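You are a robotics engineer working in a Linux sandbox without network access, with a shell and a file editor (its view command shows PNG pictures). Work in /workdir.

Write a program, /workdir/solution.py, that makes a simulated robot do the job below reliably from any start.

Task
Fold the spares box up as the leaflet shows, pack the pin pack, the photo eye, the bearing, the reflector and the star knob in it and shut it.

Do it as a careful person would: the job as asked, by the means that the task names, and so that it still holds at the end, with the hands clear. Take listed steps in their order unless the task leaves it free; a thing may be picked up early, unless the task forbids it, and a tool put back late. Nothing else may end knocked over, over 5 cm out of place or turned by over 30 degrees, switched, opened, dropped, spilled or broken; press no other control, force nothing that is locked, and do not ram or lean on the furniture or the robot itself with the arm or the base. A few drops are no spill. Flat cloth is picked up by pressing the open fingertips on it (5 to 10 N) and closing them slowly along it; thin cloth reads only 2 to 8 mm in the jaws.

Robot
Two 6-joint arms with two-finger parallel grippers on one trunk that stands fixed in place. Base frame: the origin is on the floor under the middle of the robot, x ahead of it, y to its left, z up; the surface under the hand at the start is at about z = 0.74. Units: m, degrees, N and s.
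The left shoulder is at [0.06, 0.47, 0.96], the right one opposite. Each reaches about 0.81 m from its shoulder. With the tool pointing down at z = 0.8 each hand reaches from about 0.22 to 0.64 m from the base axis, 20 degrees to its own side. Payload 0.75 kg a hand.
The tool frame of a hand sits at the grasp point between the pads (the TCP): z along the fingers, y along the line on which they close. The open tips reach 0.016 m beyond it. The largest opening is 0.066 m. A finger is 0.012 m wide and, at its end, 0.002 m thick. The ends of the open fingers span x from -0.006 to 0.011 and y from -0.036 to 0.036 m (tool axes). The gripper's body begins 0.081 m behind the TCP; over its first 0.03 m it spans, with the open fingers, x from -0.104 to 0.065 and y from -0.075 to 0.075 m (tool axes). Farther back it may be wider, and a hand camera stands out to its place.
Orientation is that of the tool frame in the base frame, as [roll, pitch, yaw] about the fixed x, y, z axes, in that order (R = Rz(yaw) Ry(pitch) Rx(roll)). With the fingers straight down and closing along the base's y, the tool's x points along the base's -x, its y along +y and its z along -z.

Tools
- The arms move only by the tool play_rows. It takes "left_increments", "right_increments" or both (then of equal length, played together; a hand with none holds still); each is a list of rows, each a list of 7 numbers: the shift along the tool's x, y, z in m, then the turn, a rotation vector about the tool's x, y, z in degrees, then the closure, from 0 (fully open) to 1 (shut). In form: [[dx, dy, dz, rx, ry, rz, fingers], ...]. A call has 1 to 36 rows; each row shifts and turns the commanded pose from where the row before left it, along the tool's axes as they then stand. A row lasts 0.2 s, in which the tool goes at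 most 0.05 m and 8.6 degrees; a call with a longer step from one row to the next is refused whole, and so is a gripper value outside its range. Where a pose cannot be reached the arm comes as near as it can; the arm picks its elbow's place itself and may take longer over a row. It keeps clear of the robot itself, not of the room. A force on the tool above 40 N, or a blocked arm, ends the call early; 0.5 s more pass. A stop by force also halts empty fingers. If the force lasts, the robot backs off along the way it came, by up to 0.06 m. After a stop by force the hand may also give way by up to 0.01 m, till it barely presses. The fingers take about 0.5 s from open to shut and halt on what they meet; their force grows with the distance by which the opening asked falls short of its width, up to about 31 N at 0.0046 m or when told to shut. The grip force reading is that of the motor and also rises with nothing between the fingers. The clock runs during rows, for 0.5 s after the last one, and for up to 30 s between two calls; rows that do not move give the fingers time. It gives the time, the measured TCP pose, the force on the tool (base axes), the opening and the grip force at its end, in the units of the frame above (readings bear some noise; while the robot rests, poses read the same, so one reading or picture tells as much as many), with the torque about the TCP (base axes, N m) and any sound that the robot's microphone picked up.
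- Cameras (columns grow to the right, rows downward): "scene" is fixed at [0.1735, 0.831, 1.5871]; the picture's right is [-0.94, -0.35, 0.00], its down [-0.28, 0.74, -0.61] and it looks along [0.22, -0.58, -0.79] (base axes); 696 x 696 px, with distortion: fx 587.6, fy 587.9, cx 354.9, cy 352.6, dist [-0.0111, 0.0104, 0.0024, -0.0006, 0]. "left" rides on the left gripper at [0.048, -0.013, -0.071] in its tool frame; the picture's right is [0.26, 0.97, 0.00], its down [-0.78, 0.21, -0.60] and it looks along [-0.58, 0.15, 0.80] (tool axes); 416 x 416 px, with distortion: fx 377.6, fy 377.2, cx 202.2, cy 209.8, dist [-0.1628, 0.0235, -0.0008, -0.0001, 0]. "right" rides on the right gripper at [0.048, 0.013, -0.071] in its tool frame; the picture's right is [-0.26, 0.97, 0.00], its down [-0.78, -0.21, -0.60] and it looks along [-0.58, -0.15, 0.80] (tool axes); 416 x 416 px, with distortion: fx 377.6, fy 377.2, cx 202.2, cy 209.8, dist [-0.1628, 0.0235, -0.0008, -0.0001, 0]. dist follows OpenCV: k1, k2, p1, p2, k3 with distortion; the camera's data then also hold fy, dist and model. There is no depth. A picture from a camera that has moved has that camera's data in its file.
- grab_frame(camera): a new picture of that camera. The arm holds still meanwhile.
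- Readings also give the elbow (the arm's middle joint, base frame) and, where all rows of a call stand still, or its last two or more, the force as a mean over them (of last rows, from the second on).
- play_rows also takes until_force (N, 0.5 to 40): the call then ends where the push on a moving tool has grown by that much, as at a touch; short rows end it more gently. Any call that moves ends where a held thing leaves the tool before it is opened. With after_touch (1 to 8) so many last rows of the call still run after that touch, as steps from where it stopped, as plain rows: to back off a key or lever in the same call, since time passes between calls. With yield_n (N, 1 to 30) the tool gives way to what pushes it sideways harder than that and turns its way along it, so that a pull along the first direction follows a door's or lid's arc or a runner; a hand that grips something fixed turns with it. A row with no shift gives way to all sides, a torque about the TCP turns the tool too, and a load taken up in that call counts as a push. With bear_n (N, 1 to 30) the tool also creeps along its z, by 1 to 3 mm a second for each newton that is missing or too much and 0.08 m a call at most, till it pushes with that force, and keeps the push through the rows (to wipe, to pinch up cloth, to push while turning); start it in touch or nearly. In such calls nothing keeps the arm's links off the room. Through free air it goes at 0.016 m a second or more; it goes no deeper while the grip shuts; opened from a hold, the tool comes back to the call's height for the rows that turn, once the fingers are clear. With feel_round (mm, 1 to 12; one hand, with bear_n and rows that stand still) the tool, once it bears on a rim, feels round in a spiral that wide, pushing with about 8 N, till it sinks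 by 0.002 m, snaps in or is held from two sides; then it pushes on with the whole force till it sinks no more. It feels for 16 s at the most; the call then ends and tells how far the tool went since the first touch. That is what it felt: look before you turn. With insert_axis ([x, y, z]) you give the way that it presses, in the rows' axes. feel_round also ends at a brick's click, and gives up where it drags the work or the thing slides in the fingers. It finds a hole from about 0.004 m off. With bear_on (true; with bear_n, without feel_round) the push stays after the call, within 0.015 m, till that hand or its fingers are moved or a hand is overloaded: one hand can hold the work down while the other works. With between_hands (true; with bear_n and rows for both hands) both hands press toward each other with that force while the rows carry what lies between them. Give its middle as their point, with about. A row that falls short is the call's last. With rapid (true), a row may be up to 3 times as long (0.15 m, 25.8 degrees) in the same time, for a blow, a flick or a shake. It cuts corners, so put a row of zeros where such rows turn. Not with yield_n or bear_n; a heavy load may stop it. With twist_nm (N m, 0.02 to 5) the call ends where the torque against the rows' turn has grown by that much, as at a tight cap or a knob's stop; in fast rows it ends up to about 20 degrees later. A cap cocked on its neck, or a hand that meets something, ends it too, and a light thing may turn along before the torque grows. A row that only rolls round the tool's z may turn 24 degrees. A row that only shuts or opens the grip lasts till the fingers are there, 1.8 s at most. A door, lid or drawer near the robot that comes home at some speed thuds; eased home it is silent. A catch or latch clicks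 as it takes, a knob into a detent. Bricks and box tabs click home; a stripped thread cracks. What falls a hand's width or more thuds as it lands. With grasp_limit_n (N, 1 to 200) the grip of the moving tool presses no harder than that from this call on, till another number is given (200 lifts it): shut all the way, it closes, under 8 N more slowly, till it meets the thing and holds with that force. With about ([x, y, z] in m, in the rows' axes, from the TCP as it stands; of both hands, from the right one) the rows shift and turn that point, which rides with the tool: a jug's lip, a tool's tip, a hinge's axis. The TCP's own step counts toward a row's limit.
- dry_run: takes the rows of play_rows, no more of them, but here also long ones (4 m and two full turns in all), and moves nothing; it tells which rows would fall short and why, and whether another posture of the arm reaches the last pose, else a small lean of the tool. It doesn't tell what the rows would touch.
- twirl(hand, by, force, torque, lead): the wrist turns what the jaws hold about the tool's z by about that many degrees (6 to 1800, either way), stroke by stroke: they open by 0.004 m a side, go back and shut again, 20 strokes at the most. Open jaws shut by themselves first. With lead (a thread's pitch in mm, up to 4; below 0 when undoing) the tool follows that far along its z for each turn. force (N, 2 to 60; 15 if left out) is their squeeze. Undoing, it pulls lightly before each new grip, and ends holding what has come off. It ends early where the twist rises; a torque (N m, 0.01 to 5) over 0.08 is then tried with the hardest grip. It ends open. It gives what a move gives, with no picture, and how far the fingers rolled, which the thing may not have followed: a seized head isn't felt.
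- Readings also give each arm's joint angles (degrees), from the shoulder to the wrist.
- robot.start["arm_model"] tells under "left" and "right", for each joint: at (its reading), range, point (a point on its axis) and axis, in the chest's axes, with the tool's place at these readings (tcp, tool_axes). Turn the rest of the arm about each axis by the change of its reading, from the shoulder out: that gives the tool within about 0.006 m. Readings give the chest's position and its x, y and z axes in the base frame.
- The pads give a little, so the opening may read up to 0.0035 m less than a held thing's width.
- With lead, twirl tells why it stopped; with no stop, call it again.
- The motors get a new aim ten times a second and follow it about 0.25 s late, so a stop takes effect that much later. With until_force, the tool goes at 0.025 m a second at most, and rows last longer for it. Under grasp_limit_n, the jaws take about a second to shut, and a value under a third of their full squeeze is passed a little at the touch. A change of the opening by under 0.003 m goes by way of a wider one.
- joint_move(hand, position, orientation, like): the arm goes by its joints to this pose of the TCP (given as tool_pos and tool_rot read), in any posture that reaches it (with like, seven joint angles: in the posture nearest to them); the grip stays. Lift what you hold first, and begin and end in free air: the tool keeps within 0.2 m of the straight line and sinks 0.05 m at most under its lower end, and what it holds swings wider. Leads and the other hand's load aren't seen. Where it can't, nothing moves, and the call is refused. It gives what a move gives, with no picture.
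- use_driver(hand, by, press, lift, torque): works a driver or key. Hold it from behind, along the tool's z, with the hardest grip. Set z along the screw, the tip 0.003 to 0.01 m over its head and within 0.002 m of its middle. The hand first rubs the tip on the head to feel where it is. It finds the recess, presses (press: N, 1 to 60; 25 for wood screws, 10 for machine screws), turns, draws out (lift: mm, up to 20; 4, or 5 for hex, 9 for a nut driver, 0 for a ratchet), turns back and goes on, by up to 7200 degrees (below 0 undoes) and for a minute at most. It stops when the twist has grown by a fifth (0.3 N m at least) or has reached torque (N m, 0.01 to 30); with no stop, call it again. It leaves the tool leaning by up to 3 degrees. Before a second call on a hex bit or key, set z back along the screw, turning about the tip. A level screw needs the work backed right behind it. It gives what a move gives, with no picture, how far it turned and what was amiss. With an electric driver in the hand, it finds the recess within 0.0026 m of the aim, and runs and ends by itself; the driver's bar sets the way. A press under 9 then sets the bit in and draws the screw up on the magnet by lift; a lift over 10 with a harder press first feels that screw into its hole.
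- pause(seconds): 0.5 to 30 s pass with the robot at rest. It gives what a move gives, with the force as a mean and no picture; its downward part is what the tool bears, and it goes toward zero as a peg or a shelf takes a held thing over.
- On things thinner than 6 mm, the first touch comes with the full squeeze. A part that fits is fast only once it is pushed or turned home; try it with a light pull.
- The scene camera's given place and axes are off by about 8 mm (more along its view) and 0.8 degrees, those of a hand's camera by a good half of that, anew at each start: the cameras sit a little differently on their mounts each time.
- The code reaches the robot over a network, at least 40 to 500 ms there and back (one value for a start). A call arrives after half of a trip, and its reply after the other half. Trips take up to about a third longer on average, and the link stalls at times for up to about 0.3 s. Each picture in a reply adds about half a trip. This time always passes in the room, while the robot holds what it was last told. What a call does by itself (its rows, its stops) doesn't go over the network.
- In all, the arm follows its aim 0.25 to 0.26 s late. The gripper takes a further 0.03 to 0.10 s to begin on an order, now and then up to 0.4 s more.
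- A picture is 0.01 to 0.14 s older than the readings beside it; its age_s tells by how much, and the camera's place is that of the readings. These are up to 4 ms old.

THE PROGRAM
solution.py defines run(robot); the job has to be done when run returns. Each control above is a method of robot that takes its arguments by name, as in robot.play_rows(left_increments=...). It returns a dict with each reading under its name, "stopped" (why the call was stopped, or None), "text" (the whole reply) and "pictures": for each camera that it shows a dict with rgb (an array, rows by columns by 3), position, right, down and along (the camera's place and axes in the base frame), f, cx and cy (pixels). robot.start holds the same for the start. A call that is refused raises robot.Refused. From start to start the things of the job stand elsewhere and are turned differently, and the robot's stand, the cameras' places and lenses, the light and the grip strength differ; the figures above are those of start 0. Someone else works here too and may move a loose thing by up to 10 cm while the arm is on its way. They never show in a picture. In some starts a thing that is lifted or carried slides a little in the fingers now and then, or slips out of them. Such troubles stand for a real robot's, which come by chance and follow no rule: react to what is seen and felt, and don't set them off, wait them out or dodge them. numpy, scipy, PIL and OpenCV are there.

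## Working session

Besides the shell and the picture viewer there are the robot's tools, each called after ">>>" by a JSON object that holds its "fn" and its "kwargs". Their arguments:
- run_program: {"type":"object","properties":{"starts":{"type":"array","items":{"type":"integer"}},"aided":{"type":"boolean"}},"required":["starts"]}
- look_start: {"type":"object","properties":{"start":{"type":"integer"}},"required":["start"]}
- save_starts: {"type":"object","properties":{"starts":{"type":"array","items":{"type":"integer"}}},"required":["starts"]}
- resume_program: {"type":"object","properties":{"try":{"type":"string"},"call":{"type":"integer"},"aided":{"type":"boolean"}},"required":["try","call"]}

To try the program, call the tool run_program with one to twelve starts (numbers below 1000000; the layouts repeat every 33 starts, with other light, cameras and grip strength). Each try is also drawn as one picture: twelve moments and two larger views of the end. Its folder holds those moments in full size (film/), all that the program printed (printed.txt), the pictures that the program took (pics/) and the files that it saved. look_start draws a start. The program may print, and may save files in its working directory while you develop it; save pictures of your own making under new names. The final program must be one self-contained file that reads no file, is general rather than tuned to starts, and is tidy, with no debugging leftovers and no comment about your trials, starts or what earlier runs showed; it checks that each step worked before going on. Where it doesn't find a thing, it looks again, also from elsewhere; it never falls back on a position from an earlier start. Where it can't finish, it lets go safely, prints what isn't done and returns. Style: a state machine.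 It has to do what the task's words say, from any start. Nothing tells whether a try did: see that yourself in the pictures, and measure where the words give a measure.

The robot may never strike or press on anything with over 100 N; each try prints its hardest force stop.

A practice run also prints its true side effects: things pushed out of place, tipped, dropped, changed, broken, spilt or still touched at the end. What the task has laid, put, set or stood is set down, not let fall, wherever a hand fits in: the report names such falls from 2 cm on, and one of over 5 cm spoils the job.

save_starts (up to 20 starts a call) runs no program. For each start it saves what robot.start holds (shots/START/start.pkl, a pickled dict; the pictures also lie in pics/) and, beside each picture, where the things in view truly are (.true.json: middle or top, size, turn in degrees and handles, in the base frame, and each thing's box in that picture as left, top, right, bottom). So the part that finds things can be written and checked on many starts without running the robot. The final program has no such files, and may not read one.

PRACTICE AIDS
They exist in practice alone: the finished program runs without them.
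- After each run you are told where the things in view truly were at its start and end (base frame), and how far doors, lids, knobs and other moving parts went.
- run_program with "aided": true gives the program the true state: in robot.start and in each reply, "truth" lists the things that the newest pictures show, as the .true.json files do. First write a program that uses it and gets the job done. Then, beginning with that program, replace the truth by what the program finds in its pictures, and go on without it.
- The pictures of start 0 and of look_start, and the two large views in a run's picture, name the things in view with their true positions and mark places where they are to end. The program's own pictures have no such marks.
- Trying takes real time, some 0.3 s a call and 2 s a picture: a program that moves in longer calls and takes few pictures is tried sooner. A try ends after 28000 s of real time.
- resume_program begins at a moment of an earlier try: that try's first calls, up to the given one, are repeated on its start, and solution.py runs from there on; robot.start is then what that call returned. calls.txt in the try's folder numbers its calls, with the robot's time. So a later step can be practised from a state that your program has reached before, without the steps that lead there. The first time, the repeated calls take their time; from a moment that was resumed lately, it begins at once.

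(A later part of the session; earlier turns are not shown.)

```bash
cd /workdir; ls runs | tail -30; for s in 3 16 10 2; do echo == $s; grep -E "^#[0-9]+ t=" runs/063_start$s/log.txt | head -14; done; cat tmp/calls.py; cat dev/v1.py
```

```text
053_start31
054_start31
055_start31
056_start31
057_start31
058_start31
059_start31
060_start31
061_start21
061_start28
061_start9
062_start0
062_start21
062_start23
062_start27
062_start28
062_start7
062_start9
063_start10
063_start11
063_start13
063_start14
063_start15
063_start16
063_start18
063_start2
063_start3
063_start4
063_start6
063_start8
== 3
#0 t=0 [0s cpu 0] survey
#3 t=8 [13s cpu 4] calibrate
#19 t=53 [148s cpu 7] make_room
#19 t=53 [148s cpu 7] fold_sides
#122 t=237 [510s cpu 16] fold_front_ears
#187 t=374 [707s cpu 19] recover
#194 t=390 [729s cpu 20] fold_front_ears
#211 t=422 [784s cpu 22] recover
#218 t=438 [806s cpu 23] fold_front_ears
#235 t=471 [861s cpu 24] recover
#242 t=486 [885s cpu 26] fold_front_ears
#259 t=519 [942s cpu 28] recover
#266 t=535 [963s cpu 30] fold_front_ears
#283 t=567 [1013s cpu 32] recover
== 16
#0 t=0 [0s cpu 0] survey
#3 t=8 [18s cpu 4] calibrate
#19 t=58 [96s cpu 6] make_room
#19 t=58 [96s cpu 6] fold_sides
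#238 t=476 [836s cpu 20] fold_front_ears
#290 t=600 [995s cpu 29] recover
#297 t=618 [1016s cpu 30] fold_front_ears
#333 t=705 [1131s cpu 37] recover
#340 t=723 [1150s cpu 39] fold_front_ears
#364 t=780 [1237s cpu 45] recover
#371 t=797 [1260s cpu 46] fold_front_ears
#388 t=837 [1315s cpu 48] recover
#395 t=854 [1335s cpu 50] fold_front_ears
#412 t=896 [1390s cpu 53] recover
== 10
#0 t=0 [0s cpu 0] survey
#3 t=8 [17s cpu 3] calibrate
#18 t=55 [96s cpu 6] make_room
#29 t=80 [142s cpu 6] fold_sides
#125 t=269 [465s cpu 11] fold_front_ears
#177 t=390 [638s cpu 15] recover
#184 t=408 [666s cpu 17] fold_front_ears
#208 t=460 [757s cpu 19] recover
#215 t=477 [781s cpu 20] fold_front_ears
#232 t=514 [842s cpu 21] recover
#239 t=532 [865s cpu 23] fold_front_ears
#256 t=570 [920s cpu 25] recover
#263 t=586 [940s cpu 26] fold_front_ears
#280 t=623 [985s cpu 27] recover
== 2
#0 t=0 [0s cpu 0] survey
#3 t=9 [24s cpu 3] calibrate
#23 t=63 [116s cpu 6] make_room
#23 t=63 [116s cpu 6] fold_sides
#96 t=194 [368s cpu 11] recover
#100 t=202 [377s cpu 13] fold_sides
#203 t=390 [709s cpu 24] fold_front_ears
#283 t=552 [933s cpu 27] recover
#290 t=568 [952s cpu 29] fold_front_ears
#307 t=602 [994s cpu 31] recover
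#314 t=617 [1012s cpu 33] fold_front_ears
#331 t=651 [1056s cpu 34] recover
#338 t=666 [1072s cpu 36] fold_front_ears
#372 t=732 [1174s cpu 44] lift_front
"""calls.py RUN from to : per call the commanded and true tip in box axes"""
exec(open('/workdir/tmp/lg.py').read())
run,a,b=sys.argv[1],int(sys.argv[2]),int(sys.argv[3])
for c in pickle.load(open(f'/workdir/runs/{run}/calls.pkl','rb')):
    if not a<=c['n']<=b: continue
    bp,bR=c['box']; r=c['r']
    hands=[h for h in HANDS if h+'_increments' in c['kw']] 
    if len(sys.argv)>4: hands=list(HANDS) if sys.argv[4]=='b' else [sys.argv[4]]
    print(f"#{c['n']} t={r['time']:.0f} {c['who'][1]}",(r['stopped'] or '')[:40],'CLICK'*r['text'].count('click'),end=' ')
    for h in hands:
        p,R=forward(h,inverse(h,*read_pose(r,h))+c['off'][h]); cp,cR,gap,push=c['cmd'][h]
        print(h[0],len(c['kw'].get(h+'_increments',[])),'cmd',(cp-bp)@bR,'is',(p-bp)@bR,'rot',rotvec(R@cR.T)@bR,f"gap {gap:.0f}/{r[h+'_opening']*1000:.1f} sq{r[h+'_finger_force']:.0f}",'push',push@bR,'F',np.array(r[h+'_contact_force'])@bR,'T',np.round(np.array(r[h+'_wrist_torque'])@bR*10),end=' | ')
    print()

MOST_TROUBLES=9
def variant(g):
    global EAR_PEAK
    k=int(abs(g.robot.start['right_tool_pos'][0])*1e4)%2
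    EAR_PEAK=(126,142)[k]
    return EAR_PEAK
```

```bash
cd /workdir; cat lib/a_geo.py
```

```text
import copy
import re
from collections import Counter, namedtuple
from itertools import product

import cv2
import numpy as np
from scipy.spatial.transform import Rotation

# Lengths are in millimetres and angles in degrees; heights count from the table top.
TABLE_HEIGHT = 740.0
X, Y, Z = np.eye(3)


# ---------------------------------------------------------------- geometry

def vec(*values):
    return np.array(values, float)


def unit(v):
    return np.asarray(v, float) / np.linalg.norm(v)


def rot(v):
    """The rotation matrix of a rotation vector."""
    return cv2.Rodrigues(np.radians(np.asarray(v, float)))[0]


def rotvec(R):
    return Rotation.from_matrix(R).as_rotvec(degrees=True)


def heading(a):
    return vec(np.cos(np.radians(a)), np.sin(np.radians(a)), 0)


def bearing(v):
    return np.degrees(np.arctan2(v[1], v[0]))


def wrap(a, period=360):
    return (a + period / 2) % period - period / 2


def sin(a):
    return np.sin(np.radians(a))


def cos(a):
    return np.cos(np.radians(a))


def from_metres(p):
    return np.array(p, float) * 1000 - TABLE_HEIGHT * Z


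def to_metres(p):
    return [float(v) for v in (p + TABLE_HEIGHT * Z) / 1000]


def tool(yaw, lean=0, towards=0):
    """Fingers down with the hand camera looking towards the heading yaw; the tips then swing by lean towards a heading."""
    return rot(-lean * heading(towards + 90)) @ rot(yaw * Z) @ np.diag([-1., 1, -1])


# ---------------------------------------------------------------- arm kinematics (poses are those of the fingertips)

HANDS = ('left', 'right')
OTHER = {'left': 'right', 'right': 'left'}
MIRROR = {'left': -1, 'right': 1}
SHOULDER = {'left': vec(60, 470, 220), 'right': vec(60, -470, 220)}
UPPER_ARM, FOREARM, HAND_LENGTH, BEND = 305.9, 300.0, 215.7, 11.31
TIP_BEYOND_TCP = 16.0


def chain(hand, q):
    """Points on the six joint axes, the axes, and the pose of the fingertips."""
    m = MIRROR[hand]
    waist = rot(m * q[0] * Z)
    fore = waist @ rot((q[1] + q[2]) * Y)
    rolled = fore @ rot(m * q[3] * Z)
    R = rolled @ rot(q[4] * Y) @ rot(m * q[5] * Z)
    elbow = SHOULDER[hand] + UPPER_ARM * (waist @ rot((q[1] + BEND) * Y))[:, 2]
    wrist = elbow + FOREARM * fore[:, 2]
    points = np.array([SHOULDER[hand], SHOULDER[hand], elbow, wrist, wrist, wrist])
    axes = np.array([m * Z, waist[:, 1], waist[:, 1], m * fore[:, 2], rolled[:, 1], m * R[:, 2]])
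    return points, axes, wrist + HAND_LENGTH * R[:, 2], R


def forward(hand, q):
    return chain(hand, q)[2:]


def jacobian(hand, q):
    """Shift of the tips (mm) and turn of the hand (degrees) for one degree of each joint."""
    points, axes, p, _ = chain(hand, q)
    return np.radians(np.cross(axes, p - points)).T, axes.T


def inverse(hand, p, R):
    """The six joint angles of a pose, or None where the arm is too short or too long."""
    m = MIRROR[hand]
    w = p - HAND_LENGTH * R[:, 2] - SHOULDER[hand]
    d = np.linalg.norm(w)
    if not 10 < d < UPPER_ARM + FOREARM - 0.1:
        return None
    slope = np.degrees(np.arccos(w[2] / d))
    a = slope - np.degrees(np.arccos((UPPER_ARM ** 2 + d * d - FOREARM ** 2) / (2 * UPPER_ARM * d)))
    b = slope + np.degrees(np.arccos((FOREARM ** 2 + d * d - UPPER_ARM ** 2) / (2 * FOREARM * d)))
    M = (rot(bearing(w) * Z) @ rot(b * Y)).T @ R
    return vec(m * bearing(w), a - BEND, b - a + BEND, m * bearing(M[:, 2]),
               np.degrees(np.arccos(np.clip(M[2, 2], -1, 1))), m * bearing([-M[2, 0], M[2, 1]]))


def room(hand, p, R):
    """How many degrees a pose leaves before the nearest joint limit or straight joint (below 0: out of reach)."""
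    q = inverse(hand, p, R)
    if q is None:
        return -10 - abs(np.linalg.norm(p - HAND_LENGTH * R[:, 2] - SHOULDER[hand]) - UPPER_ARM - FOREARM)
    return min((q - vec(-175, -104, 20, -175, 6, -175)).min(), (vec(175, 70, 178, 175, 126, 175) - q).min())


BODY_FRONT, BODY_TOP, PLATFORM_EDGE, LINK_RADIUS = 177.0, 185.0, 157.0, 35.0
CORNERS = np.array(list(product((0, 1), repeat=3)))


def hand_blocks(gap):
    """Blocks (lowest and highest corner, in tool axes from the fingertips) that hold the fingers, gripper and camera."""
    half = gap / 2
    return np.array([((-6, -half - 8, -14), (11, half + 8, 0)), ((-8, -half - 19, -40), (11, half + 19, -14)),
                     ((-12, -0.6 * half - 30, -97), (12, 0.6 * half + 30, -40)), ((-25, -75, -135), (25, 75, -97)),
                     ((-104, -27, -150), (-25, 27, -100)), ((25, -32, -110), (65, 32, -73)), ((-35, -35, -230), (35, 35, -135))])


def block_corners(blocks, p, R):
    return p + (blocks[:, :1] + CORNERS * (blocks[:, 1:] - blocks[:, :1])) @ R.T


def distance_to_line(points, start, end):
    way = end - start
    along = np.clip((points - start) @ way / (way @ way), 0, 1)
    return np.linalg.norm(points - start - along[..., None] * way, axis=-1)


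def clearance(hand, p, R, blocks, cloud):
    """How far a reachable pose keeps hand and forearm from a cloud of points, the robot's body and the table."""
    corners = block_corners(blocks, p, R)
    body = np.maximum(corners[..., 0] - BODY_FRONT, corners[..., 2] - BODY_TOP).min()
    local = ((cloud - p) @ R)[:, None]
    things = np.linalg.norm(np.maximum(0, np.maximum(blocks[:, 0] - local, local - blocks[:, 1])), axis=2).min()
    elbow, wrist = chain(hand, inverse(hand, p, R))[0][2:4]
    return min(body, corners[3:7, :, 2].min(), things - 3, distance_to_line(cloud, elbow, wrist).min() - LINK_RADIUS)
```

```bash
cd /workdir; ls -t dev | head -70 | tr '\n' ' '; echo; grep -l "ear(" dev/*.py | tr '\n' ' '; echo; ls runs | grep -E "^04[0-9]|^05[0-3]" | tr '\n' ' '; cat runs/052_start31/printed.txt | cut -c1-220 | head -60
```

```text
v1.py prim.py e33.py e32.py e31.py e30.py e29.py e28.py e27.py e26.py e25.py e24.py e23.py e22.py e21.py e20.py e19.py e16.py e18.py e17.py e15.py e14.py e13.py e12.py e11.py e10.py e9.py e8.py e7.py e6.py e4.py base.py e5.py e3.py kin.py e2.py e1.py 
dev/e20.py dev/e24.py dev/e25.py dev/e27.py dev/e28.py dev/prim.py 
040_start31 040_start5 041_start31 042_start31 043_start31 044_start31 045_start31 046_start31 047_start31 048_start31 049_start31 050_start31 051_start31 052_start31 053_start31 #565 c: [364, 15, 741] y0 t0 top=65.6 inner=38.7 front=84.0 front ear-=88.7 front ear+=88.7 side+=84.8 side-=84.8 back ear+=-8.5 back ear-=-13.4 | r p[ -2.2 -75.9  43.6] o26.0 f2 F[-1 -3 12]
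#567 c2: [364, 15, 741] y0 t0 top=85.9 inner=38.8 front=85.7 front ear-=89.3 front ear+=89.3 side+=89.2 side-=89.2 back ear+=-8.5 back ear-=-13.4 | r p[ -2.2 -75.3  37.4] o26.0 f2 F[-3 -2 10]
#569 d: [364, 15, 741] y0 t0 top=96.8 inner=39.7 front=87.9 front ear-=89.6 front ear+=89.5 side+=90.0 side-=89.9 back ear+=-8.5 back ear-=-13.4 | r p[ -3.2 -68.6  22. ] o40.4 f1 F[-5 -8  6]
#571 e: [364, 15, 741] y0 t0 inner=50.1 front=88.3 top=97.5 front ear-=89.5 front ear+=89.5 side+=90.0 side-=90.0 back ear+=-8.5 back ear-=-13.4 | r p[ -1.9 -64.7  10.8] o31.6 f2 F[1 1 7]
CHECK low at call 572
#574 f: [364, 15, 741] y0 t0 inner=92.2 front=88.8 top=76.6 front ear-=89.6 front ear+=89.5 side+=88.6 side-=88.3 back ear+=-8.5 back ear-=-13.4 | r p[ -2.8 -71.6   7.5] o16.8 f22 F[2 4 0]
#576 pull 6: [364, 15, 741] y0 t0 inner=108.7 front=89.9 top=71.5 front ear-=89.6 front ear+=89.6 side+=88.3 side-=88.3 back ear+=-8.5 back ear-=-13.4 | r p[ -2.6 -75.1   7.8] o8.4 f16 F[ 1  2 -3]
#578 pull 12: [364, 15, 742] y0 t0 inner=108.7 front=89.9 top=71.5 front ear-=89.6 front ear+=89.6 side+=88.3 side-=88.3 back ear+=-8.5 back ear-=-13.4 | r p[ -2.5 -75.1   7.9] o8.4 f16 F[-3 -4 -9]
#580 pull 18: [364, 15, 742] y0 t0 inner=108.7 front=89.9 top=71.5 front ear-=89.6 front ear+=89.6 side+=88.3 side-=88.3 back ear+=-8.5 back ear-=-13.4 | r p[ -2.1 -75.3   8.4] o8.4 f16 F[ -4  -7 -12]
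#582 pull 0: [365, 15, 741] y0 t0 inner=108.6 front=89.9 top=71.6 front ear-=89.6 front ear+=89.6 side+=88.4 side-=88.4 back ear+=-8.5 back ear-=-13.4 | r p[ -1.3 -74.9   7.8] o8.4 f16 F[4 9 0]
#584 pull -10: [365, 15, 741] y0 t0 inner=107.7 front=89.9 top=72.5 front ear-=89.6 front ear+=89.6 side+=88.4 side-=88.4 back ear+=-8.5 back ear-=-13.4 | r p[ -1.2 -74.9   7.6] o8.4 f17 F[-3 -3 14]
  MSG#585 heard: click, click
#586 pull -20: [365, 15, 741] y0 t0 front=89.6 inner=100.1 top=80.4 front ear-=89.6 front ear+=89.6 side+=88.7 side-=88.7 back ear+=-8.5 back ear-=-13.4 | r p[ -1.1 -74.9   6.9] o8.4 f17 F[-1 -1 21]
#588 released: [365, 15, 741] y0 t0 top=80.0 inner=99.0 front=89.4 front ear-=89.6 front ear+=89.6 side+=88.7 side-=88.7 back ear+=-8.5 back ear-=-13.4
#593 front: [365, 15, 741] y0 t0 top=80.0 front=89.4 front ear-=89.6 inner=99.0 front ear+=89.6 side-=88.7 side+=88.7
CHECK front at call 594
```

```bash
cd /workdir; cat tmp/lg.py; cat tmp/fall; ls tmp
```

```text
import sys,pickle,numpy as np,os,glob,builtins
os.makedirs('/tmp/g',exist_ok=True); os.chdir('/tmp/g')
src=''.join(open(f).read() for f in sorted(glob.glob('/workdir/lib/[a-w]_*.py')))
exec(compile(src,'lib','exec'))
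_dev=open('/workdir/lib/x_dev.py').read(); exec(_dev[_dev.index('TN='):_dev.index('def slim')])
np.set_printoptions(precision=1,suppress=True,linewidth=200)
def log(run): return pickle.load(open(f'/workdir/runs/{run}/log.pkl','rb'))
def rgb(e): return cv2.imdecode(np.frombuffer(e['pic']['png'],np.uint8),1)
def belief(e): return thaw(e['belief'],{})
def view(e,b=None):
    b=b or belief(e); return b.adopt(View(e['cam'],dict(e['pic'],rgb=rgb(e))))
def ck(run,n):
    st=pickle.load(open(f'/workdir/runs/{run}/ck_{n}.pkl','rb')); g=thaw(st['job'],{}); g.readings=st['readings']; return g
def sheet(ims,cols=4,size=416,name='m'):
    ims=[cv2.resize(i,(size,size),interpolation=cv2.INTER_AREA if len(i)>size else cv2.INTER_CUBIC) for i in ims]; ims+=[ims[0]*0]*(-len(ims)%cols)
    cv2.imwrite(f'/workdir/tmp/{name}.png',np.vstack([np.hstack(ims[i:i+cols]) for i in range(0,len(ims),cols)])[...,::-1])
def label(im,t): im=np.ascontiguousarray(im); cv2.putText(im,str(t),(4,int(len(im)/22)),0,len(im)/800,(255,255,0),1+len(im)//600); return im
def crop(e,r=150):
    im=rgb(e)
    if e['cam']!='scene': return im
    b=belief(e); v=view(e,b); u=np.clip(v.project(b.box.at(0,60)).astype(int),r,696-r); return v.rgb[u[1]-r:u[1]+r,u[0]-r:u[0]+r]
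#!/bin/bash
cd /workdir; L=${@:-$(seq 0 32)}; echo $L | tr ' ' '\n' | OMP_NUM_THREADS=1 OPENBLAS_NUM_THREADS=1 xargs -P2 -n3 python tmp/fake.py 2>&1 | sort -n | cut -c1-260
a.png
calls.py
crops.py
d1.py
dbg.py
fake.py
fall
folds.py
fresh.py
geo.py
h1.pkl
h1.py
h2.py
h3.py
h4.py
h5.py
h6.py
id.py
id2.py
id3.py
id4.py
lay.py
ld.py
lg.py
m.png
mont.py
ov.py
pc.py
plan.png
plan.py
rect.py
relook.py
sheet0.png
sheet18.png
sheet27.png
sheet9.png
show.py
sides.py
survey.py
t2.py
t3.py
t4.py
t_base.py
t_course.py
t_find.py
t_find2.py
t_parts.py
t_spot.py
templ.npy
templ.py
top.py
```

```bash
cd /workdir; cat dev/e27.py dev/e28.py | cut -c1-260; for r in 046 047 048 049 050 051; do echo == $r; grep -E "ear[+-] (half|full)|released" runs/${r}_start31/printed.txt | cut -c1-230 | head -8; done; grep -n "def hold" -A8 dev/prim.py | cut -c1-240
```

```text
def main(g):
    look(g,'scene'); press_at(g,'right',0,-75,tool(0,30,90),20,48.5); tell(g,'held','right',['right']); check(g,'held')
    ear(g,'left',1,1,rho=32); ear(g,'left',1,-1,rho=32); check(g,'ears')
    lift_lid(g); h='left'; a=g.arm[h]; b=g.belief.box; th=g.robot.fold['back']
    w=lid_pose(b,th-8,0,165,45); g.travel(h,w[0]+vec(0,25,40),w[1],0); g.move(left=[w,lid_pose(b,th-8,0,135,45)],stride=12,free=True); tell(g,'under',h,[h])
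    g.move(left=[lid_pose(b,t,0,135,45,np.interp(t,[20,75],[18,0])) for t in np.linspace(th+5,92,10)],stride=15); tell(g,'up',h,[h]); check(g,'up')
    g.move(left=[lid_pose(b,90,t,130,45) for t in (5,10,15,20)],stride=15); tell(g,'20',h,[h])
    r=g.arm['right']; g.move(right=[to(push=0),to(r.p+15*Z),to(b.at(0,-170,70))],free=True); tell(g,'right off',h,[h])
    for ts in ((30,40,50),(60,70),(76,82),(86,90),(94,)):
        g.move(left=[lid_pose(b,90,t,125,np.interp(t,[20,70],[45,10])) for t in ts],stride=10); tell(g,f'lid {ts[-1]}',h,[h]); tell(g,'','right')
    g.move(left=[to(push=-15*Z),to(),to()]); tell(g,'pressed',h,[h]); check(g,'pressed')
    g.move(left=[to(push=0),to(a.p+60*Z)],stride=5,free=True); tell(g,'released',h); rest(g,'left'); tell(g,'end')
def main(g):
    look(g,'scene'); press_at(g,'right',0,-8,tool(0,30,90),18); check(g,'held')
    for s in (1,-1): push_ear(g,'left',1,s,tool(0,25,-90))
    check(g,'ears'); lift_lid(g); raise_back(g); rest(g,'left'); let_go(g,'right'); look(g,'right'); check(g,'raised')
    g.travel('right',vec(400,-250,130),tool(0),66); g.picture('right'); g.picture('scene')
    for n in PLACES: pack(g,'right',n)
    rest(g,'right'); tell(g,'packed'); check(g,'packed')
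== 046
#590 released: [370, 15, 741] y1 t0 inner=68.9 top=31.0 front=51.0 front ear-=78.7 front ear+=83.4 side+=85.2 side-=79.1 back ear+=-6.7
== 047
#594 released: [373, 20, 741] y1 t0 inner=69.7 top=30.8 front=51.1 side+=85.2 side-=79.1 front ear-=78.7 front ear+=83.4 back ear+=-6.7
== 048
== 049
#510 released: [367, 13, 741] y0 t0 side-=78.9 back ear+=-6.6 wing+=100.3 wing-=98.9 side+=84.8 flap=99.9
#517 released: [365, 13, 741] y0 t0 side+=85.5 back ear+=-8.2 front ear+=-8.2 wing+=100.3 wing-=98.9 flap=99.9 side-=78.9
#524 front ear+ half pitch 10: [365, 14, 741] y0 t0 front ear+=74.8 side+=87.3 back ear+=-8.2 inner=13.0 wing+=100.3 wing-=98.9 flap=99.9 | r p[ 52.2 -85.3  18.9] o2.0 f28 F[12 13 -3]
#526 front ear+ full: [364, 14, 741] y-1 t0 front ear+=148.9 side+=80.7 back ear+=-8.2 wing+=100.3 wing-=98.9 inner=13.0 flap=99.9 | r p[ 69.5 -44.6  20. ] o6.4 f28 F[3 2 0]
#528 released: [365, 14, 741] y0 t0 front ear+=81.2 back ear+=-8.2 side+=85.8 wing+=100.3 wing-=98.9 inner=13.0 flap=99.9
#534 front ear- half pitch 0: [365, 14, 741] y0 t0 front ear-=79.3 side-=87.5 back ear+=-8.2 inner=13.0 wing+=100.3 wing-=98.9 front ear+=81.2 | r p[-53.2 -82.3  23.7] o2.0 f28 F[-6 -9  4]
#536 front ear- full: [365, 14, 741] y0 t0 front ear-=151.1 side-=83.5 back ear+=-8.2 wing+=100.3 wing-=98.9 front ear+=81.2 side+=85.7 flap=99.9 | r p[-72.7 -45.   23.2] o4.8 f28 F[3 5 0]
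#538 released: [365, 14, 741] y0 t0 front ear-=82.7 back ear+=-8.2 side-=79.1 wing+=100.3 wing-=98.9 inner=13.0
== 050
#510 released: [367, 13, 741] y0 t0 side-=78.9 back ear+=-6.6 wing+=100.3 wing-=98.9 side+=84.8 flap=99.9 front ear+=-6.6
#517 released: [363, 13, 741] y-1 t0 side+=86.2 back ear+=-8.6 front ear+=-8.4 wing+=100.3 wing-=98.9 flap=99.9 side-=78.8
#524 front ear+ half pitch 10: [363, 14, 741] y-1 t0 front ear+=75.0 side+=87.5 back ear+=-8.6 inner=13.0 wing-=98.9 flap=99.9 side-=78.8 | r p[ 54.  -85.1  23.4] o2.0 f28 F[ 2  2 -1]
#526 front ear+ full: [363, 14, 741] y-1 t0 front ear+=152.6 side+=81.1 back ear+=-8.6 wing-=98.9 inner=13.0 flap=99.9 side-=78.8 | r p[ 74.  -45.3  23.6] o5.6 f28 F[4 2 2]
#528 released: [363, 14, 741] y-1 t0 front ear+=82.7 back ear+=-8.6 side+=86.5 wing-=98.9 inner=13.0 flap=99.9 side-=78.8
#534 front ear- half pitch 0: [363, 14, 741] y-1 t0 front ear-=79.4 side-=87.7 back ear+=-8.6 inner=13.0 front ear+=82.7 wing-=98.9 side+=86.5 | r p[-52.3 -82.8  22.7] o2.0 f28 F[ -6 -10   3]
#536 front ear- full: [363, 14, 741] y-1 t0 front ear-=151.6 side-=83.0 back ear+=-8.6 wing-=98.9 front ear+=82.7 side+=86.5 flap=99.9 | r p[-72.7 -44.6  22.6] o5.2 f28 F[5 8 1]
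#538 released: [363, 14, 741] y-1 t0 front ear-=82.9 back ear+=-8.6 side-=79.1 wing-=98.9 inner=13.0 front ear+=82.7 side+=86.5
== 051
#536 front ear+ half pitch 10: [363, 14, 741] y-1 t0 front ear+=75.3 side+=88.4 back ear+=-8.6 inner=13.0 back ear-=-13.5 wing+=100.3 wing-=98.9 | r p[ 56.1 -84.8  24.3] o2.0 f28 F[4 3 0]
#538 front ear+ full: [363, 14, 741] y-1 t0 front ear+=152.4 side+=80.5 back ear+=-8.6 back ear-=-13.5 wing+=100.3 wing-=98.9 inner=13.0 | r p[ 76.4 -46.9  25.3] o5.6 f28 F[4 0 6]
#540 released: [364, 14, 741] y0 t0 front ear+=82.9 back ear+=-8.6 back ear-=-13.5 side+=86.5 wing+=100.3 wing-=98.9 inner=13.0
#546 front ear- half pitch 10: [364, 14, 742] y-1 t0 front ear-=72.5 inner=13.0 back ear+=-8.6 back ear-=-13.5 side-=87.4 front ear+=82.9 wing+=100.3 | r p[-51.5 -86.   22.8] o2.0 f28 F[-3 -5  1]
#548 front ear- full: [364, 14, 741] y-1 t0 front ear-=157.5 side-=82.6 back ear+=-8.6 back ear-=-13.5 wing+=100.3 wing-=98.9 inner=13.0 | r p[-74.9 -39.5  21.9] o4.0 f28 F[ 7 17 -6]
#550 released: [364, 14, 741] y0 t0 front ear-=85.7 back ear+=-8.6 back ear-=-13.5 side-=84.5 wing+=100.3 wing-=98.9 inner=13.0
#583 released: [364, 15, 741] y0 t0 inner=46.9 top=50.5 front=49.7 front ear-=85.7 front ear+=84.1 side+=86.4 side-=84.5 back ear+=-8.5 back ear-=-13.4
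```

```bash
cd /workdir; cat dev/e24.py dev/e25.py dev/e33.py | cut -c1-300; grep -n "def press_at" -A6 dev/prim.py | cut -c1-240; cat runs/051_start31/printed.txt | cut -c1-200 | sed -n 1,60p
```

```text
def main(g):
    look(g,'scene')
    for k in range(3):
        if foldof(g,'inner')<7: stroke(g,'right','inner',0)
    rest(g,'right'); look(g,'scene'); press_at(g,'left',0,110,tool(0,25,-90),22); check(g,'lifted')
    shove(g,'right','side-',40); shove(g,'right','side+',-40); check(g,'sides')
    ear(g,'right',-1,1); ear(g,'right',-1,-1); rest(g,'right'); let_go(g,'left'); look(g,'left')
    press_at(g,'left',0,25,tool(0,35,-90),22); check(g,'ears'); rise(g); check(g,'risen'); over(g)
    rest(g,'right'); let_go(g,'left'); rest(g,'left'); tell(g,'front'); check(g,'front')
def main(g):
    flatten(g,'right','side-',40,P=26,last=162); check(g,'sides')
    ear(g,'right',-1,1); ear(g,'right',-1,-1); rest(g,'right'); let_go(g,'left'); look(g,'left')
    press_at(g,'left',0,25,tool(0,35,-90),25); check(g,'ears'); rise(g); check(g,'risen'); over(g)
    rest(g,'right'); let_go(g,'left'); rest(g,'left'); tell(g,'front'); check(g,'front')
def main(g):
    look(g,'scene'); fence(g); lean_lid(g); check(g,'leaning'); tuck(g)
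87:def press_at(g,h,x,y,R,P=15,z=3):
88-    b=g.belief.box; p=b.at(x,y,z); R=b.R@R
89-    g.travel(h,p+50*Z,R,0); g.move(**{h:[to(p+4*Z)]},stride=12); g.move(**{h:[to(p),to(push=-P*Z)]},stride=4)
90-def let_go(g,h):
91-    a=g.arm[h]; g.move(**{h:[to(push=0),to(a.p+80*Z)]},free=True)
92-def ear(g,h,end,s,rho=36,z=20,last=168):
93-    a=g.arm[h]; mark='+' if s>0 else '-'; name=f"{'back' if end>0 else 'front'} ear{mark}"
side- 79 flat 150 o26/24 f7 F29 -> 84 [363, 13]
CHECK sides at call 530
#536 front ear+ half pitch 10: [363, 14, 741] y-1 t0 front ear+=75.3 side+=88.4 back ear+=-8.6 inner=13.0 back ear-=-13.5 wing+=100.3 wing-=98.9 | r p[ 56.1 -84.8  24.3] o2.0 f28 F[4 3 0]
#538 front ear+ full: [363, 14, 741] y-1 t0 front ear+=152.4 side+=80.5 back ear+=-8.6 back ear-=-13.5 wing+=100.3 wing-=98.9 inner=13.0 | r p[ 76.4 -46.9  25.3] o5.6 f28 F[4 0 6]
#540 released: [364, 14, 741] y0 t0 front ear+=82.9 back ear+=-8.6 back ear-=-13.5 side+=86.5 wing+=100.3 wing-=98.9 inner=13.0
#546 front ear- half pitch 10: [364, 14, 742] y-1 t0 front ear-=72.5 inner=13.0 back ear+=-8.6 back ear-=-13.5 side-=87.4 front ear+=82.9 wing+=100.3 | r p[-51.5 -86.   22.8] o2.0 f28 F[-3 -5  1]
#548 front ear- full: [364, 14, 741] y-1 t0 front ear-=157.5 side-=82.6 back ear+=-8.6 back ear-=-13.5 wing+=100.3 wing-=98.9 inner=13.0 | r p[-74.9 -39.5  21.9] o4.0 f28 F[ 7 17 -6]
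#550 released: [364, 14, 741] y0 t0 front ear-=85.7 back ear+=-8.6 back ear-=-13.5 side-=84.5 wing+=100.3 wing-=98.9 inner=13.0
CHECK ears at call 557
#562 88: [364, 15, 741] y0 t0 inner=28.2 top=8.3 front=71.0 front ear+=86.6 front ear-=86.5 side+=84.4 side-=84.2 back ear+=-8.6 back ear-=-13.4 | r p[  2.2 -88.3  76.2] o0.0 f21 F[-5 -9  2]
CHECK risen at call 563
#565 a: [364, 15, 741] y0 t0 inner=21.1 top=4.9 front=89.6 front ear-=89.5 front ear+=89.5 side+=84.2 side-=83.9 back ear+=-8.5 back ear-=-13.4 | r p[ -2.3 -75.2  63. ] o0.0 f21 F[-5 -9  2]
#567 b: [364, 15, 741] y0 t0 top=20.8 inner=38.4 front=91.5 front ear-=102.1 front ear+=102.5 side+=83.8 side-=83.6 back ear+=-8.5 back ear-=-13.4 | r p[ -2.6 -72.2  55.9] o22.4 f1 F[ 0 -3 10]
#569 c: [364, 15, 741] y0 t0 top=59.3 inner=45.8 front=82.1 front ear-=88.3 front ear+=88.3 side+=84.1 side-=84.1 back ear+=-8.5 back ear-=-13.4 | r p[ -2.7 -75.2  44.6] o23.2 f2 F[-2 -2 13]
#571 c2: [364, 15, 741] y0 t0 top=85.6 front=86.1 inner=47.1 front ear-=89.3 front ear+=89.3 side+=89.4 side-=89.4 back ear+=-8.5 back ear-=-13.4 | r p[ -2.8 -76.2  34.3] o28.4 f4 F[-2  0 10]
#573 d: [364, 15, 741] y0 t0 top=87.9 inner=52.7 front=87.2 front ear-=89.4 front ear+=89.4 side+=89.5 side-=89.4 back ear+=-8.5 back ear-=-13.4 | r p[ -8.  -70.8  21.2] o40.8 f2 F[-6 -6  4]
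#575 e: [364, 15, 741] y0 t0 inner=54.8 front=88.2 top=94.6 front ear-=89.5 front ear+=89.5 side+=89.6 side-=89.6 back ear+=-8.5 back ear-=-13.4 | r p[ -6.  -66.7  14.4] o28.4 f1 F[0 3 5]
#577 f: [364, 15, 741] y0 t0 inner=82.1 front=88.5 top=83.0 front ear-=89.5 front ear+=89.5 side+=89.4 side-=89.1 back ear+=-8.5 back ear-=-13.4 | r p[ -5.6 -71.7  14.5] o17.2 f21 F[ 5 13 -4]
#579 pressed 10: [364, 15, 741] y0 t0 inner=83.0 front=88.5 top=82.4 front ear-=89.5 front ear+=89.5 side+=89.4 side-=89.1 back ear+=-8.5 back ear-=-13.4 | r p[ -5.6 -71.7  14.4] o16.8 f20 F[-2  0 13]
#581 pressed 20: [364, 15, 741] y0 t0 inner=83.9 front=88.5 top=81.9 front ear-=89.5 front ear+=89.5 side+=89.4 side-=89.1 back ear+=-8.5 back ear-=-13.4 | r p[ -5.6 -71.8  14.3] o16.8 f19 F[ 1  4 23]
#583 released: [364, 15, 741] y0 t0 inner=46.9 top=50.5 front=49.7 front ear-=85.7 front ear+=84.1 side+=86.4 side-=84.5 back ear+=-8.5 back ear-=-13.4
#588 front: [364, 14, 742] y0 t0 top=50.5 inner=46.9 front=49.6 front ear-=85.7 front ear+=84.1 side-=84.5 side+=86.4
CHECK front at call 589
```

```bash
cd /workdir; cat tmp/relook.py; cat tmp/fake.py | head -120; grep -c ASSIST runs/06[23]*/log.txt; grep -h ASSIST runs/063*/log.txt | awk '{print $2,$3}' | sed 's/ [-0-9]*->.*//' | sort | uniq -c
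```

```text
"""relook.py RUN [from to]: refits the logged looks from the logged priors"""
exec(open('/workdir/tmp/lg.py').read())
import time
def groups(L):
    G=[]
    for e in L:
        if G and G[-1][-1]['n']==e['n']-1 and e['cam']!=G[-1][-1]['cam'] and len(G[-1])<2: G[-1].append(e)
        else: G.append([e])
    return G
def refit(grp,shift=5):
    g=Bench.__new__(Bench); g.belief=belief(grp[0]); g.unsure=grp[0]['unsure']; views=[]
    for e in grp:
        v=view(e,g.belief); views.append(v)
        g.readings=e['last']; g.arm={h:Arm(g,h) for h in HANDS}; g.mask(v)
    g.belief.expect_box(shift=shift,turn=shift/2.5); g.belief.loosen_folds(1.0)
    b=g.best_fit(g.belief,views)
    for v in views: b.place(v)
    return b,views
def overlay(b,v,size=520):
    rim=visible_rim(b.box,v); uv=rim.uv; off,found,hid=find_borders(v,rim,3) if len(uv) else ([],[],[])
    im=v.rgb; o=np.zeros(2)
    if v.camera=='scene': u=np.clip(v.project(b.box.at(0,60)).astype(int),150,546); o=u-150; im=im[o[1]:o[1]+300,o[0]:o[0]+300]
    k=size/len(im); im=cv2.resize(im,(size,size),interpolation=cv2.INTER_CUBIC)
    for q,d,f,h in zip(uv,off,found,hid): cv2.circle(im,tuple(((q-o+.5)*k).astype(int)),1,(0,255,0) if f and abs(d)<1.5 else (0,0,255) if h else (255,0,0),-1)
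    return im
if __name__=='__main__':
  for run in sys.argv[1].split(','):
    L=log(run); lo,hi=map(int,sys.argv[2:4]) if len(sys.argv)>2 else (19,9999); ims=[]
    for grp in groups(L):
        e=grp[-1]
        if not lo<=e['n']<=hi: continue
        t=time.process_time(); b,views=refit(grp); seen={TN[k[11:]] for x in grp for k in x['truth'] if k[11:] in TN}
        bad=' '.join(f"{k}={b.box.fold[k]:.0f}({a:.0f},was {belief(grp[0]).box.fold[k]:.0f}; {b.matched[NAMES.index(k)]}/{b.missed[NAMES.index(k)]})" for k,a in e['fold'].items() if abs(a-b.box.fold[k])>5 and k in seen)
        if bad or len(sys.argv)>2: print(run[-7:],e['n'],'+'.join(x['cam'][0] for x in grp),f'{b.matched.sum()}/{b.missed.sum()} {time.process_time()-t:.1f}s',bad)
        if len(sys.argv)>4: ims+=[label(overlay(b,v),e['n']) for v in views]
    if ims: sheet(ims,cols=min(3,len(ims)),size=520)
"""dry run of solution.py with an ideal robot and ideal perception. usage: fake.py START..."""
import pickle,sys,copy,numpy as np,json,os,time
from scipy.spatial.transform import Rotation as Ro
class Fake:
    class Refused(Exception): pass
    def __init__(s,n):
        s.start=pickle.load(open(f'/workdir/shots/{n}/start.pkl','rb')); s.r={k:v for k,v in s.start.items() if k not in('pictures','arm_model')}
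        s.truth={t['name']:t for t in json.load(open(f'/workdir/shots/{n}/pics/000_scene.true.json'))['things']}; s.rows=0; s.pics=0; s.min={'left':2,'right':2}; s.worst=99
        s.seat={}
        for h in('left','right'):
            R=s.R(h); P=s.start['pictures'][h]; s.seat[h]={k:R.T@(np.array(P[k])-(np.array(s.r[h+'_tool_pos']) if k=='position' else 0)) for k in('position','right','down','along')}
    def R(s,h): return Ro.from_euler('xyz',s.r[h+'_tool_rot'],degrees=True).as_matrix()
    def out(s): return dict(s.r,stopped=None,text='',pictures={})
    def play_rows(s,**kw):
        for h in('left','right'):
            for row in kw.get(h+'_increments',[]):
                assert np.all(np.isfinite(row))
                R=s.R(h); s.r[h+'_tool_pos']=list(np.array(s.r[h+'_tool_pos'])+R@row[:3]); s.r[h+'_tool_rot']=list(Ro.from_matrix(R@Ro.from_rotvec(row[3:6],degrees=True).as_matrix()).as_euler('xyz',degrees=True)); s.r[h+'_opening']=max(s.min[h]/1000,0.066*(1-row[6])); s.rows+=1; s.r['time']+=0.2
            if h+'_increments' in kw:
                a=G['SPY'][0].job.arm[h]; p,R=G['forward'](h,a.goal); s.r[h+'_tool_pos']=G['to_metres'](p-16*R[:,2]); s.r[h+'_tool_rot']=list(Ro.from_matrix(R).as_euler('xyz',degrees=True))
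        s.r['left_wrist_torque']=s.r['right_wrist_torque']=[0,0,0]
        return s.out()
    def pause(s,**kw): return s.out()
    def grab_frame(s,camera):
        P=dict(s.start['pictures'][camera]); s.pics+=1; P['rgb']=P['rgb'][:8,:8]
        if camera!='scene':
            R=s.R(camera)
            for k,v in s.seat[camera].items(): P[k]=list(R@v+(np.array(s.r[camera+'_tool_pos']) if k=='position' else 0))
        return dict(s.out(),pictures={camera:P})
if __name__=='__main__':
    os.makedirs('/tmp/f',exist_ok=True); os.chdir('/tmp/f'); G={}; exec(compile(open('/workdir/solution.py').read(),'solution.py','exec'),G)
    def fit(s,v,w=0): s.matched=np.full(15,100); s.missed=np.zeros(15,int); return s
    G['Belief'].fit=fit; G['Belief'].fit_fingertips=lambda s,v,o:True; G['Belief'].take_in=lambda *a:None; G['search_box']=lambda v,b,y:[b]; G['Part'].spot=lambda s,v,r:True
    J=G['Job']; fm=G['from_metres']
    def stock(g):
        if g.box_found: return
        t=f.truth['spares box']; g.belief.expect_box(fm(t['centre']),t['yaw']); g.box_found=True
        if n in (0,5,14):
            g.table.right={0:-310,5:-338,14:-216}[n]
            if n: T=g.table; T.front=np.array([(620 if n==5 else 720,y,0) for y in (range(-30,480,16) if n==5 else range(270,750,16))],float); T.leaflet=np.concatenate([T.front+(0.3*z,0,z) for z in range(0,330,25)])
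        for p in g.parts:
            t=f.truth.get(p.name,{'centre':[.33,-.2,0],'yaw':0}); p.p=fm(t['centre'])*(1,1,0); p.yaw=t['yaw']
    J.take_stock=stock
    take=J.take
    def take2(g,part,gr): f.min[gr.hand]=part.width; return take(g,part,gr)
    J.take=take2; sd=J.set_down
    def sd2(g,h,*a): sd(g,h,*a); f.min[h]=2; G['say']('   down',a[0])
    J.set_down=sd2; roll=J.roll; J.roll=lambda g:roll(g) or True
    G['MOST_TROUBLES']=2; G['ASSIST']=False
    for n in map(int,sys.argv[1:]):
        os.system(f'rm -rf /tmp/f/{n}; mkdir -p /tmp/f/{n}'); os.chdir(f'/tmp/f/{n}')
        f=Fake(n); G['LOG']=open(f'/tmp/f/log{n}.txt','w'); out=[]; G['_print']=lambda *a,**k:print(*a,**k) if k else out.append(' '.join(map(str,a)))
        G['run'](f); L=open(f'/tmp/f/log{n}.txt').read()
        print(n,'rows',f.rows,'pics',f.pics,'shifts',L.count(' take ')-L.count(' stow '),'carry',L.count(' carry '),'drag',L.count(' drag '),' | '.join(dict.fromkeys(o.split(' ',1)[1][:400] if 'END' not in o else o.split('real')[0] for o in out if 'folded, packed' not in o and 'Not done' not in o)),flush=True)
runs/062_start0/log.txt:9
runs/062_start21/log.txt:1
runs/062_start23/log.txt:0
runs/062_start27/log.txt:0
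runs/062_start28/log.txt:1
runs/062_start7/log.txt:0
runs/062_start9/log.txt:2
runs/063_start10/log.txt:0
runs/063_start11/log.txt:0
runs/063_start13/log.txt:1
runs/063_start14/log.txt:1
runs/063_start15/log.txt:2
runs/063_start16/log.txt:0
runs/063_start18/log.txt:0
runs/063_start2/log.txt:5
runs/063_start3/log.txt:4
runs/063_start4/log.txt:8
runs/063_start6/log.txt:11
runs/063_start8/log.txt:0
      4 back ear+
      2 back ear-
      2 flap
      2 front ear+
      8 front ear-
      6 inner
      1 side+
      1 side-
      6 top
```

```bash
cd /workdir; cat lib/c_see.py
```

```text
# ---------------------------------------------------------------- pictures

def sample(image, uv):
    uv = np.asarray(uv, np.float32)
    flat = uv.reshape(len(uv), -1, 2)
    return cv2.remap(image, flat[..., 0], flat[..., 1], cv2.INTER_LINEAR, borderMode=cv2.BORDER_REPLICATE).reshape(
        uv.shape[:-1] + image.shape[2:])


def disc(radius):
    return cv2.getStructuringElement(cv2.MORPH_ELLIPSE, (2 * radius + 1,) * 2)


class View:
    """A picture freed of distortion, with its camera's place p and axes R (columns: right, down, along)."""

    def __init__(self, camera, picture):
        self.camera = camera
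        self.focal = vec(picture['f'], picture.get('fy', picture['f']))
        self.centre = vec(picture['cx'], picture['cy'])
        K = np.array([[self.focal[0], 0, self.centre[0]], [0, self.focal[1], self.centre[1]], [0, 0, 1]])
        self.rgb = cv2.undistort(np.ascontiguousarray(picture['rgb']), K, np.array(picture.get('dist', [0] * 5), float))
        self.size = len(self.rgb)
        u, _, vt = np.linalg.svd(np.array([picture['right'], picture['down'], picture['along']]).T)
        self.p, self.R = from_metres(picture['position']), u @ vt
        self.soft = cv2.GaussianBlur(self.rgb.astype(np.float32), (0, 0), 0.7)
        red, blue = self.soft[..., 0], self.soft[..., 2]
        self.tan = (red - blue) / (red + blue + 120)
        self.shade = -0.15 * np.log(red + 10)
        dark = ((self.soft.max(2) < 75) & (self.tan < 0.08)).astype(np.uint8)
        thick = 2 if camera == 'scene' else 5
        self.hidden = cv2.dilate(cv2.morphologyEx(dark, cv2.MORPH_OPEN, disc(thick)), disc(thick)).astype(np.float32)
        self.arms = np.zeros_like(self.hidden)

    def project(self, points):
        local = (np.asarray(points) - self.p) @ self.R
        return local[..., :2] / np.maximum(local[..., 2:], 1) * self.focal + self.centre

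    def rays(self, uv):
        plane = (np.asarray(uv, float) - self.centre) / self.focal
        return np.concatenate([plane, np.ones_like(plane[..., :1])], -1) @ self.R.T

    def at_height(self, uv, z):
        rays = self.rays(uv)
        return self.p + rays * ((z - self.p[2]) / rays[..., 2:])

    def inside(self, uv, margin=0):
        return np.all((uv > margin) & (uv < self.size - 1 - margin), -1)


# ---------------------------------------------------------------- fitting the box to pictures

TABS = [[(s * 32, -178.5), (s * 61.5, -178.5), (s * 64, -175), (s * 30, -175)][::s] for s in (1, -1)]
SLOTS = [[(s * 29, -75.3), (s * 29, -71.3), (s * 64.7, -71.3), (s * 64.7, -75.3)][::s] for s in (1, -1)]
SHEETS = [(name, PANELS[name][3]) for name in NAMES] + [('inner', tab) for tab in TABS]


def sides_of(outline):
    """Starting corners, directions, lengths and outward normals of an anticlockwise outline."""
    corners = np.array(outline, float)
    along = np.roll(corners, -1, 0) - corners
    length = np.linalg.norm(along, axis=1)
    along /= length[:, None]
    return corners, along, length, along[:, ::-1] * (1, -1)


def within(outline, xy, margin=0.0):
    corners, _, _, out = sides_of(outline)
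    return np.all(xy @ out.T - (corners * out).sum(1) < margin, -1)


def rim_points(spacing=3.0):
    """Points along all panel borders in the flat blank: panel, place, outward normal and whether it is a cut edge."""
    rows = []
    for name, outline in SHEETS + [('base', slot) for slot in SLOTS]:
        for corner, along, length, out in zip(*sides_of(outline)):
            count = int((length - 2) / spacing + 1)
            for t in (np.arange(count) + 0.5) / count * (length - 2) + 1:
                rows.append((NAMES.index(name), *(corner + t * along), *out))
    rows = np.array(rows)
    beyond = rows[:, 1:3] + 0.5 * rows[:, 3:5]
    joined = np.any([within(outline, beyond) for _, outline in SHEETS], 0)
    cut = ~joined | np.any([within(slot[::-1], beyond) for slot in SLOTS], 0)
    return rows[:, 0].astype(int), np.c_[rows[:, 1:3], 0 * cut], np.c_[rows[:, 3:5], 0 * cut], cut


RIM_PANEL, RIM_POINT, RIM_OUT, RIM_CUT = rim_points()
CARRIES = np.array([[crease in carried_by(name) for crease in CREASES] for name in NAMES])


def card_depth(frames, view, uv):
    """How far along each pixel's ray the first card face lies, and that face's panel (-1 for none)."""
    rays = view.rays(uv)
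    depth, panel = np.full(len(uv), np.inf), np.full(len(uv), -1)
    for name, outline in SHEETS:
        R, t = frames[name]
        eye, way = (view.p - t) @ R, rays @ R
        reach = (np.sign(eye[2]) * CARD / 2 - eye[2]) / (way[:, 2] + 1e-9)
        xy = eye[:2] + way[:, :2] * reach[:, None]
        hit = (reach > 0) & (reach < depth) & within(outline, xy, 0.01)
        if name == 'base':
            hit &= ~np.any([within(slot[::-1], xy) for slot in SLOTS], 0)
        depth[hit], panel[hit] = reach[hit], NAMES.index(name)
    return depth, panel


Rim = namedtuple('Rim', 'points uv across panel shaded')


def visible_rim(box, view):
    """The border points that this view should show: place, pixel, outward pixel normal and panel.

    Most are where tan card ends. At the shaded ones a steep, dark panel ends before level, bright card.
    """
    frames = box.frames()
    turns, shifts = (np.array([frames[name][k] for name in NAMES]) for k in (0, 1))
    R, t = turns[RIM_PANEL], shifts[RIM_PANEL]
    middle, out, normal = t + np.einsum('nij,nj->ni', R, RIM_POINT), np.einsum('nij,nj->ni', R, RIM_OUT), R[:, :, 2]
    face = normal * np.sign(((view.p - middle) * normal).sum(1))[:, None]
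    points = middle + face * CARD / 2
    uv = view.project(points)
    depth = (points - view.p) @ view.R[:, 2]
    along = view.project(points + np.cross(normal, out)) - uv
    across = along[:, ::-1] * (1, -1) / (np.linalg.norm(along, axis=1)[:, None] + 1e-9)
    spread = ((view.project(points + out) - uv) * across).sum(1)
    across *= np.sign(spread)[:, None]
    edge_width = ((view.project(points - face * CARD) - uv) * across).sum(1)
    keep = view.inside(uv, 3) & (depth > 30) & (np.abs(spread) > 0.08)
    points, uv, across, panel, depth, face, edge_width, cut = (
        values[keep] for values in (points, uv, across, RIM_PANEL, depth, face, edge_width, RIM_CUT))
    seen = (card_depth(frames, view, uv - 0.5 * across)[1] == panel) & (card_depth(frames, view, uv - 2.5 * across)[1] >= 0)
    behind, backdrop = card_depth(frames, view, uv + (1.5 + np.maximum(edge_width, 0))[:, None] * across)
    clear = np.isinf(behind) & np.isinf(card_depth(frames, view, uv + 0.5 * across)[0])
    shaded = (backdrop >= 0) & (behind > depth + 6) & (face[:, 2] < 0.4) & (np.abs(turns[backdrop, 2, 2]) > 0.8)
    points[shaded & (edge_width > 0)] -= CARD * face[shaded & (edge_width > 0)]
    keep = seen & (clear | shaded | (cut & (edge_width > 1.5) & (behind > depth + 1.5)))
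    return Rim(points[keep], view.project(points[keep]), across[keep], panel[keep], shaded[keep])


def find_borders(view, rim, reach):
    """For each expected border the offset at which the card really ends; also whether it was found or is hidden."""
    uv, reach = rim.uv, np.broadcast_to(reach, len(rim.uv))[:, None]
    steps = np.arange(-np.ceil(reach.max()) - 1.5, reach.max() + 1.6, 0.5)
    line = uv[:, None] + steps[:, None] * rim.across[:, None]
    level = np.where(rim.shaded[:, None], sample(view.shade, line), sample(view.tan, line))
    drop = level[:, :-4] - level[:, 4:]
    steps, line = steps[2:-2], line[:, 2:-2]
    peak = (drop[:, 1:-1] >= drop[:, :-2]) & (drop[:, 1:-1] > drop[:, 2:]) & (drop[:, 1:-1] > 0.035)
    peak &= (sample(view.hidden, line[:, 1:-1]) < 0.5) & view.inside(line[:, 1:-1], 2) & (np.abs(steps[1:-1]) <= reach)
    score = peak * np.minimum(drop[:, 1:-1], 0.1) * np.exp(-(steps[1:-1] / reach) ** 2 * 2)
    best = score.argmax(1) + 1
    a, b, c = (drop[np.arange(len(uv)), best + k] for k in (-1, 0, 1))
    offset = steps[best] + 0.25 * (a - c) / np.minimum(a - 2 * b + c, -1e-6)
    return offset, score.max(1) > 0, sample(view.hidden, uv) > 0.5


def pixel_slopes(view, points, across):
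    """Pixels along each normal for one millimetre of each point's shift."""
    local = (points - view.p) @ view.R
    weighted = across * view.focal
    return np.c_[weighted, -(weighted * local[:, :2]).sum(1) / local[:, 2]] / local[:, 2:] @ view.R.T


def rigid_columns(slopes, points, pivot):
    return np.c_[slopes, np.radians(np.cross(points - pivot, slopes))]


def box_cloud(box):
    """Points along all the borders of the box's panels and across the lid."""
    frames = box.frames()
    R, t = (np.array([frames[name][k] for name in NAMES])[RIM_PANEL[::4]] for k in (0, 1))
    lid = np.array(list(product(range(-60, 61, 20), range(140, 261, 20), [0]))) @ frames['lid'][0].T + frames['lid'][1]
    return np.r_[t + np.einsum('nij,nj->ni', R, RIM_POINT[::4]), lid]


def hull_of(points):
    return cv2.convexHull(points[:, :2].astype(np.float32))[:, 0].astype(float)


def outside(hull, points):
    """How far points lie outside an anticlockwise convex outline, seen from above."""
    corners, _, _, out = sides_of(hull)
    return (points[..., :2] @ out.T - (corners * out).sum(1)).max(-1)
```

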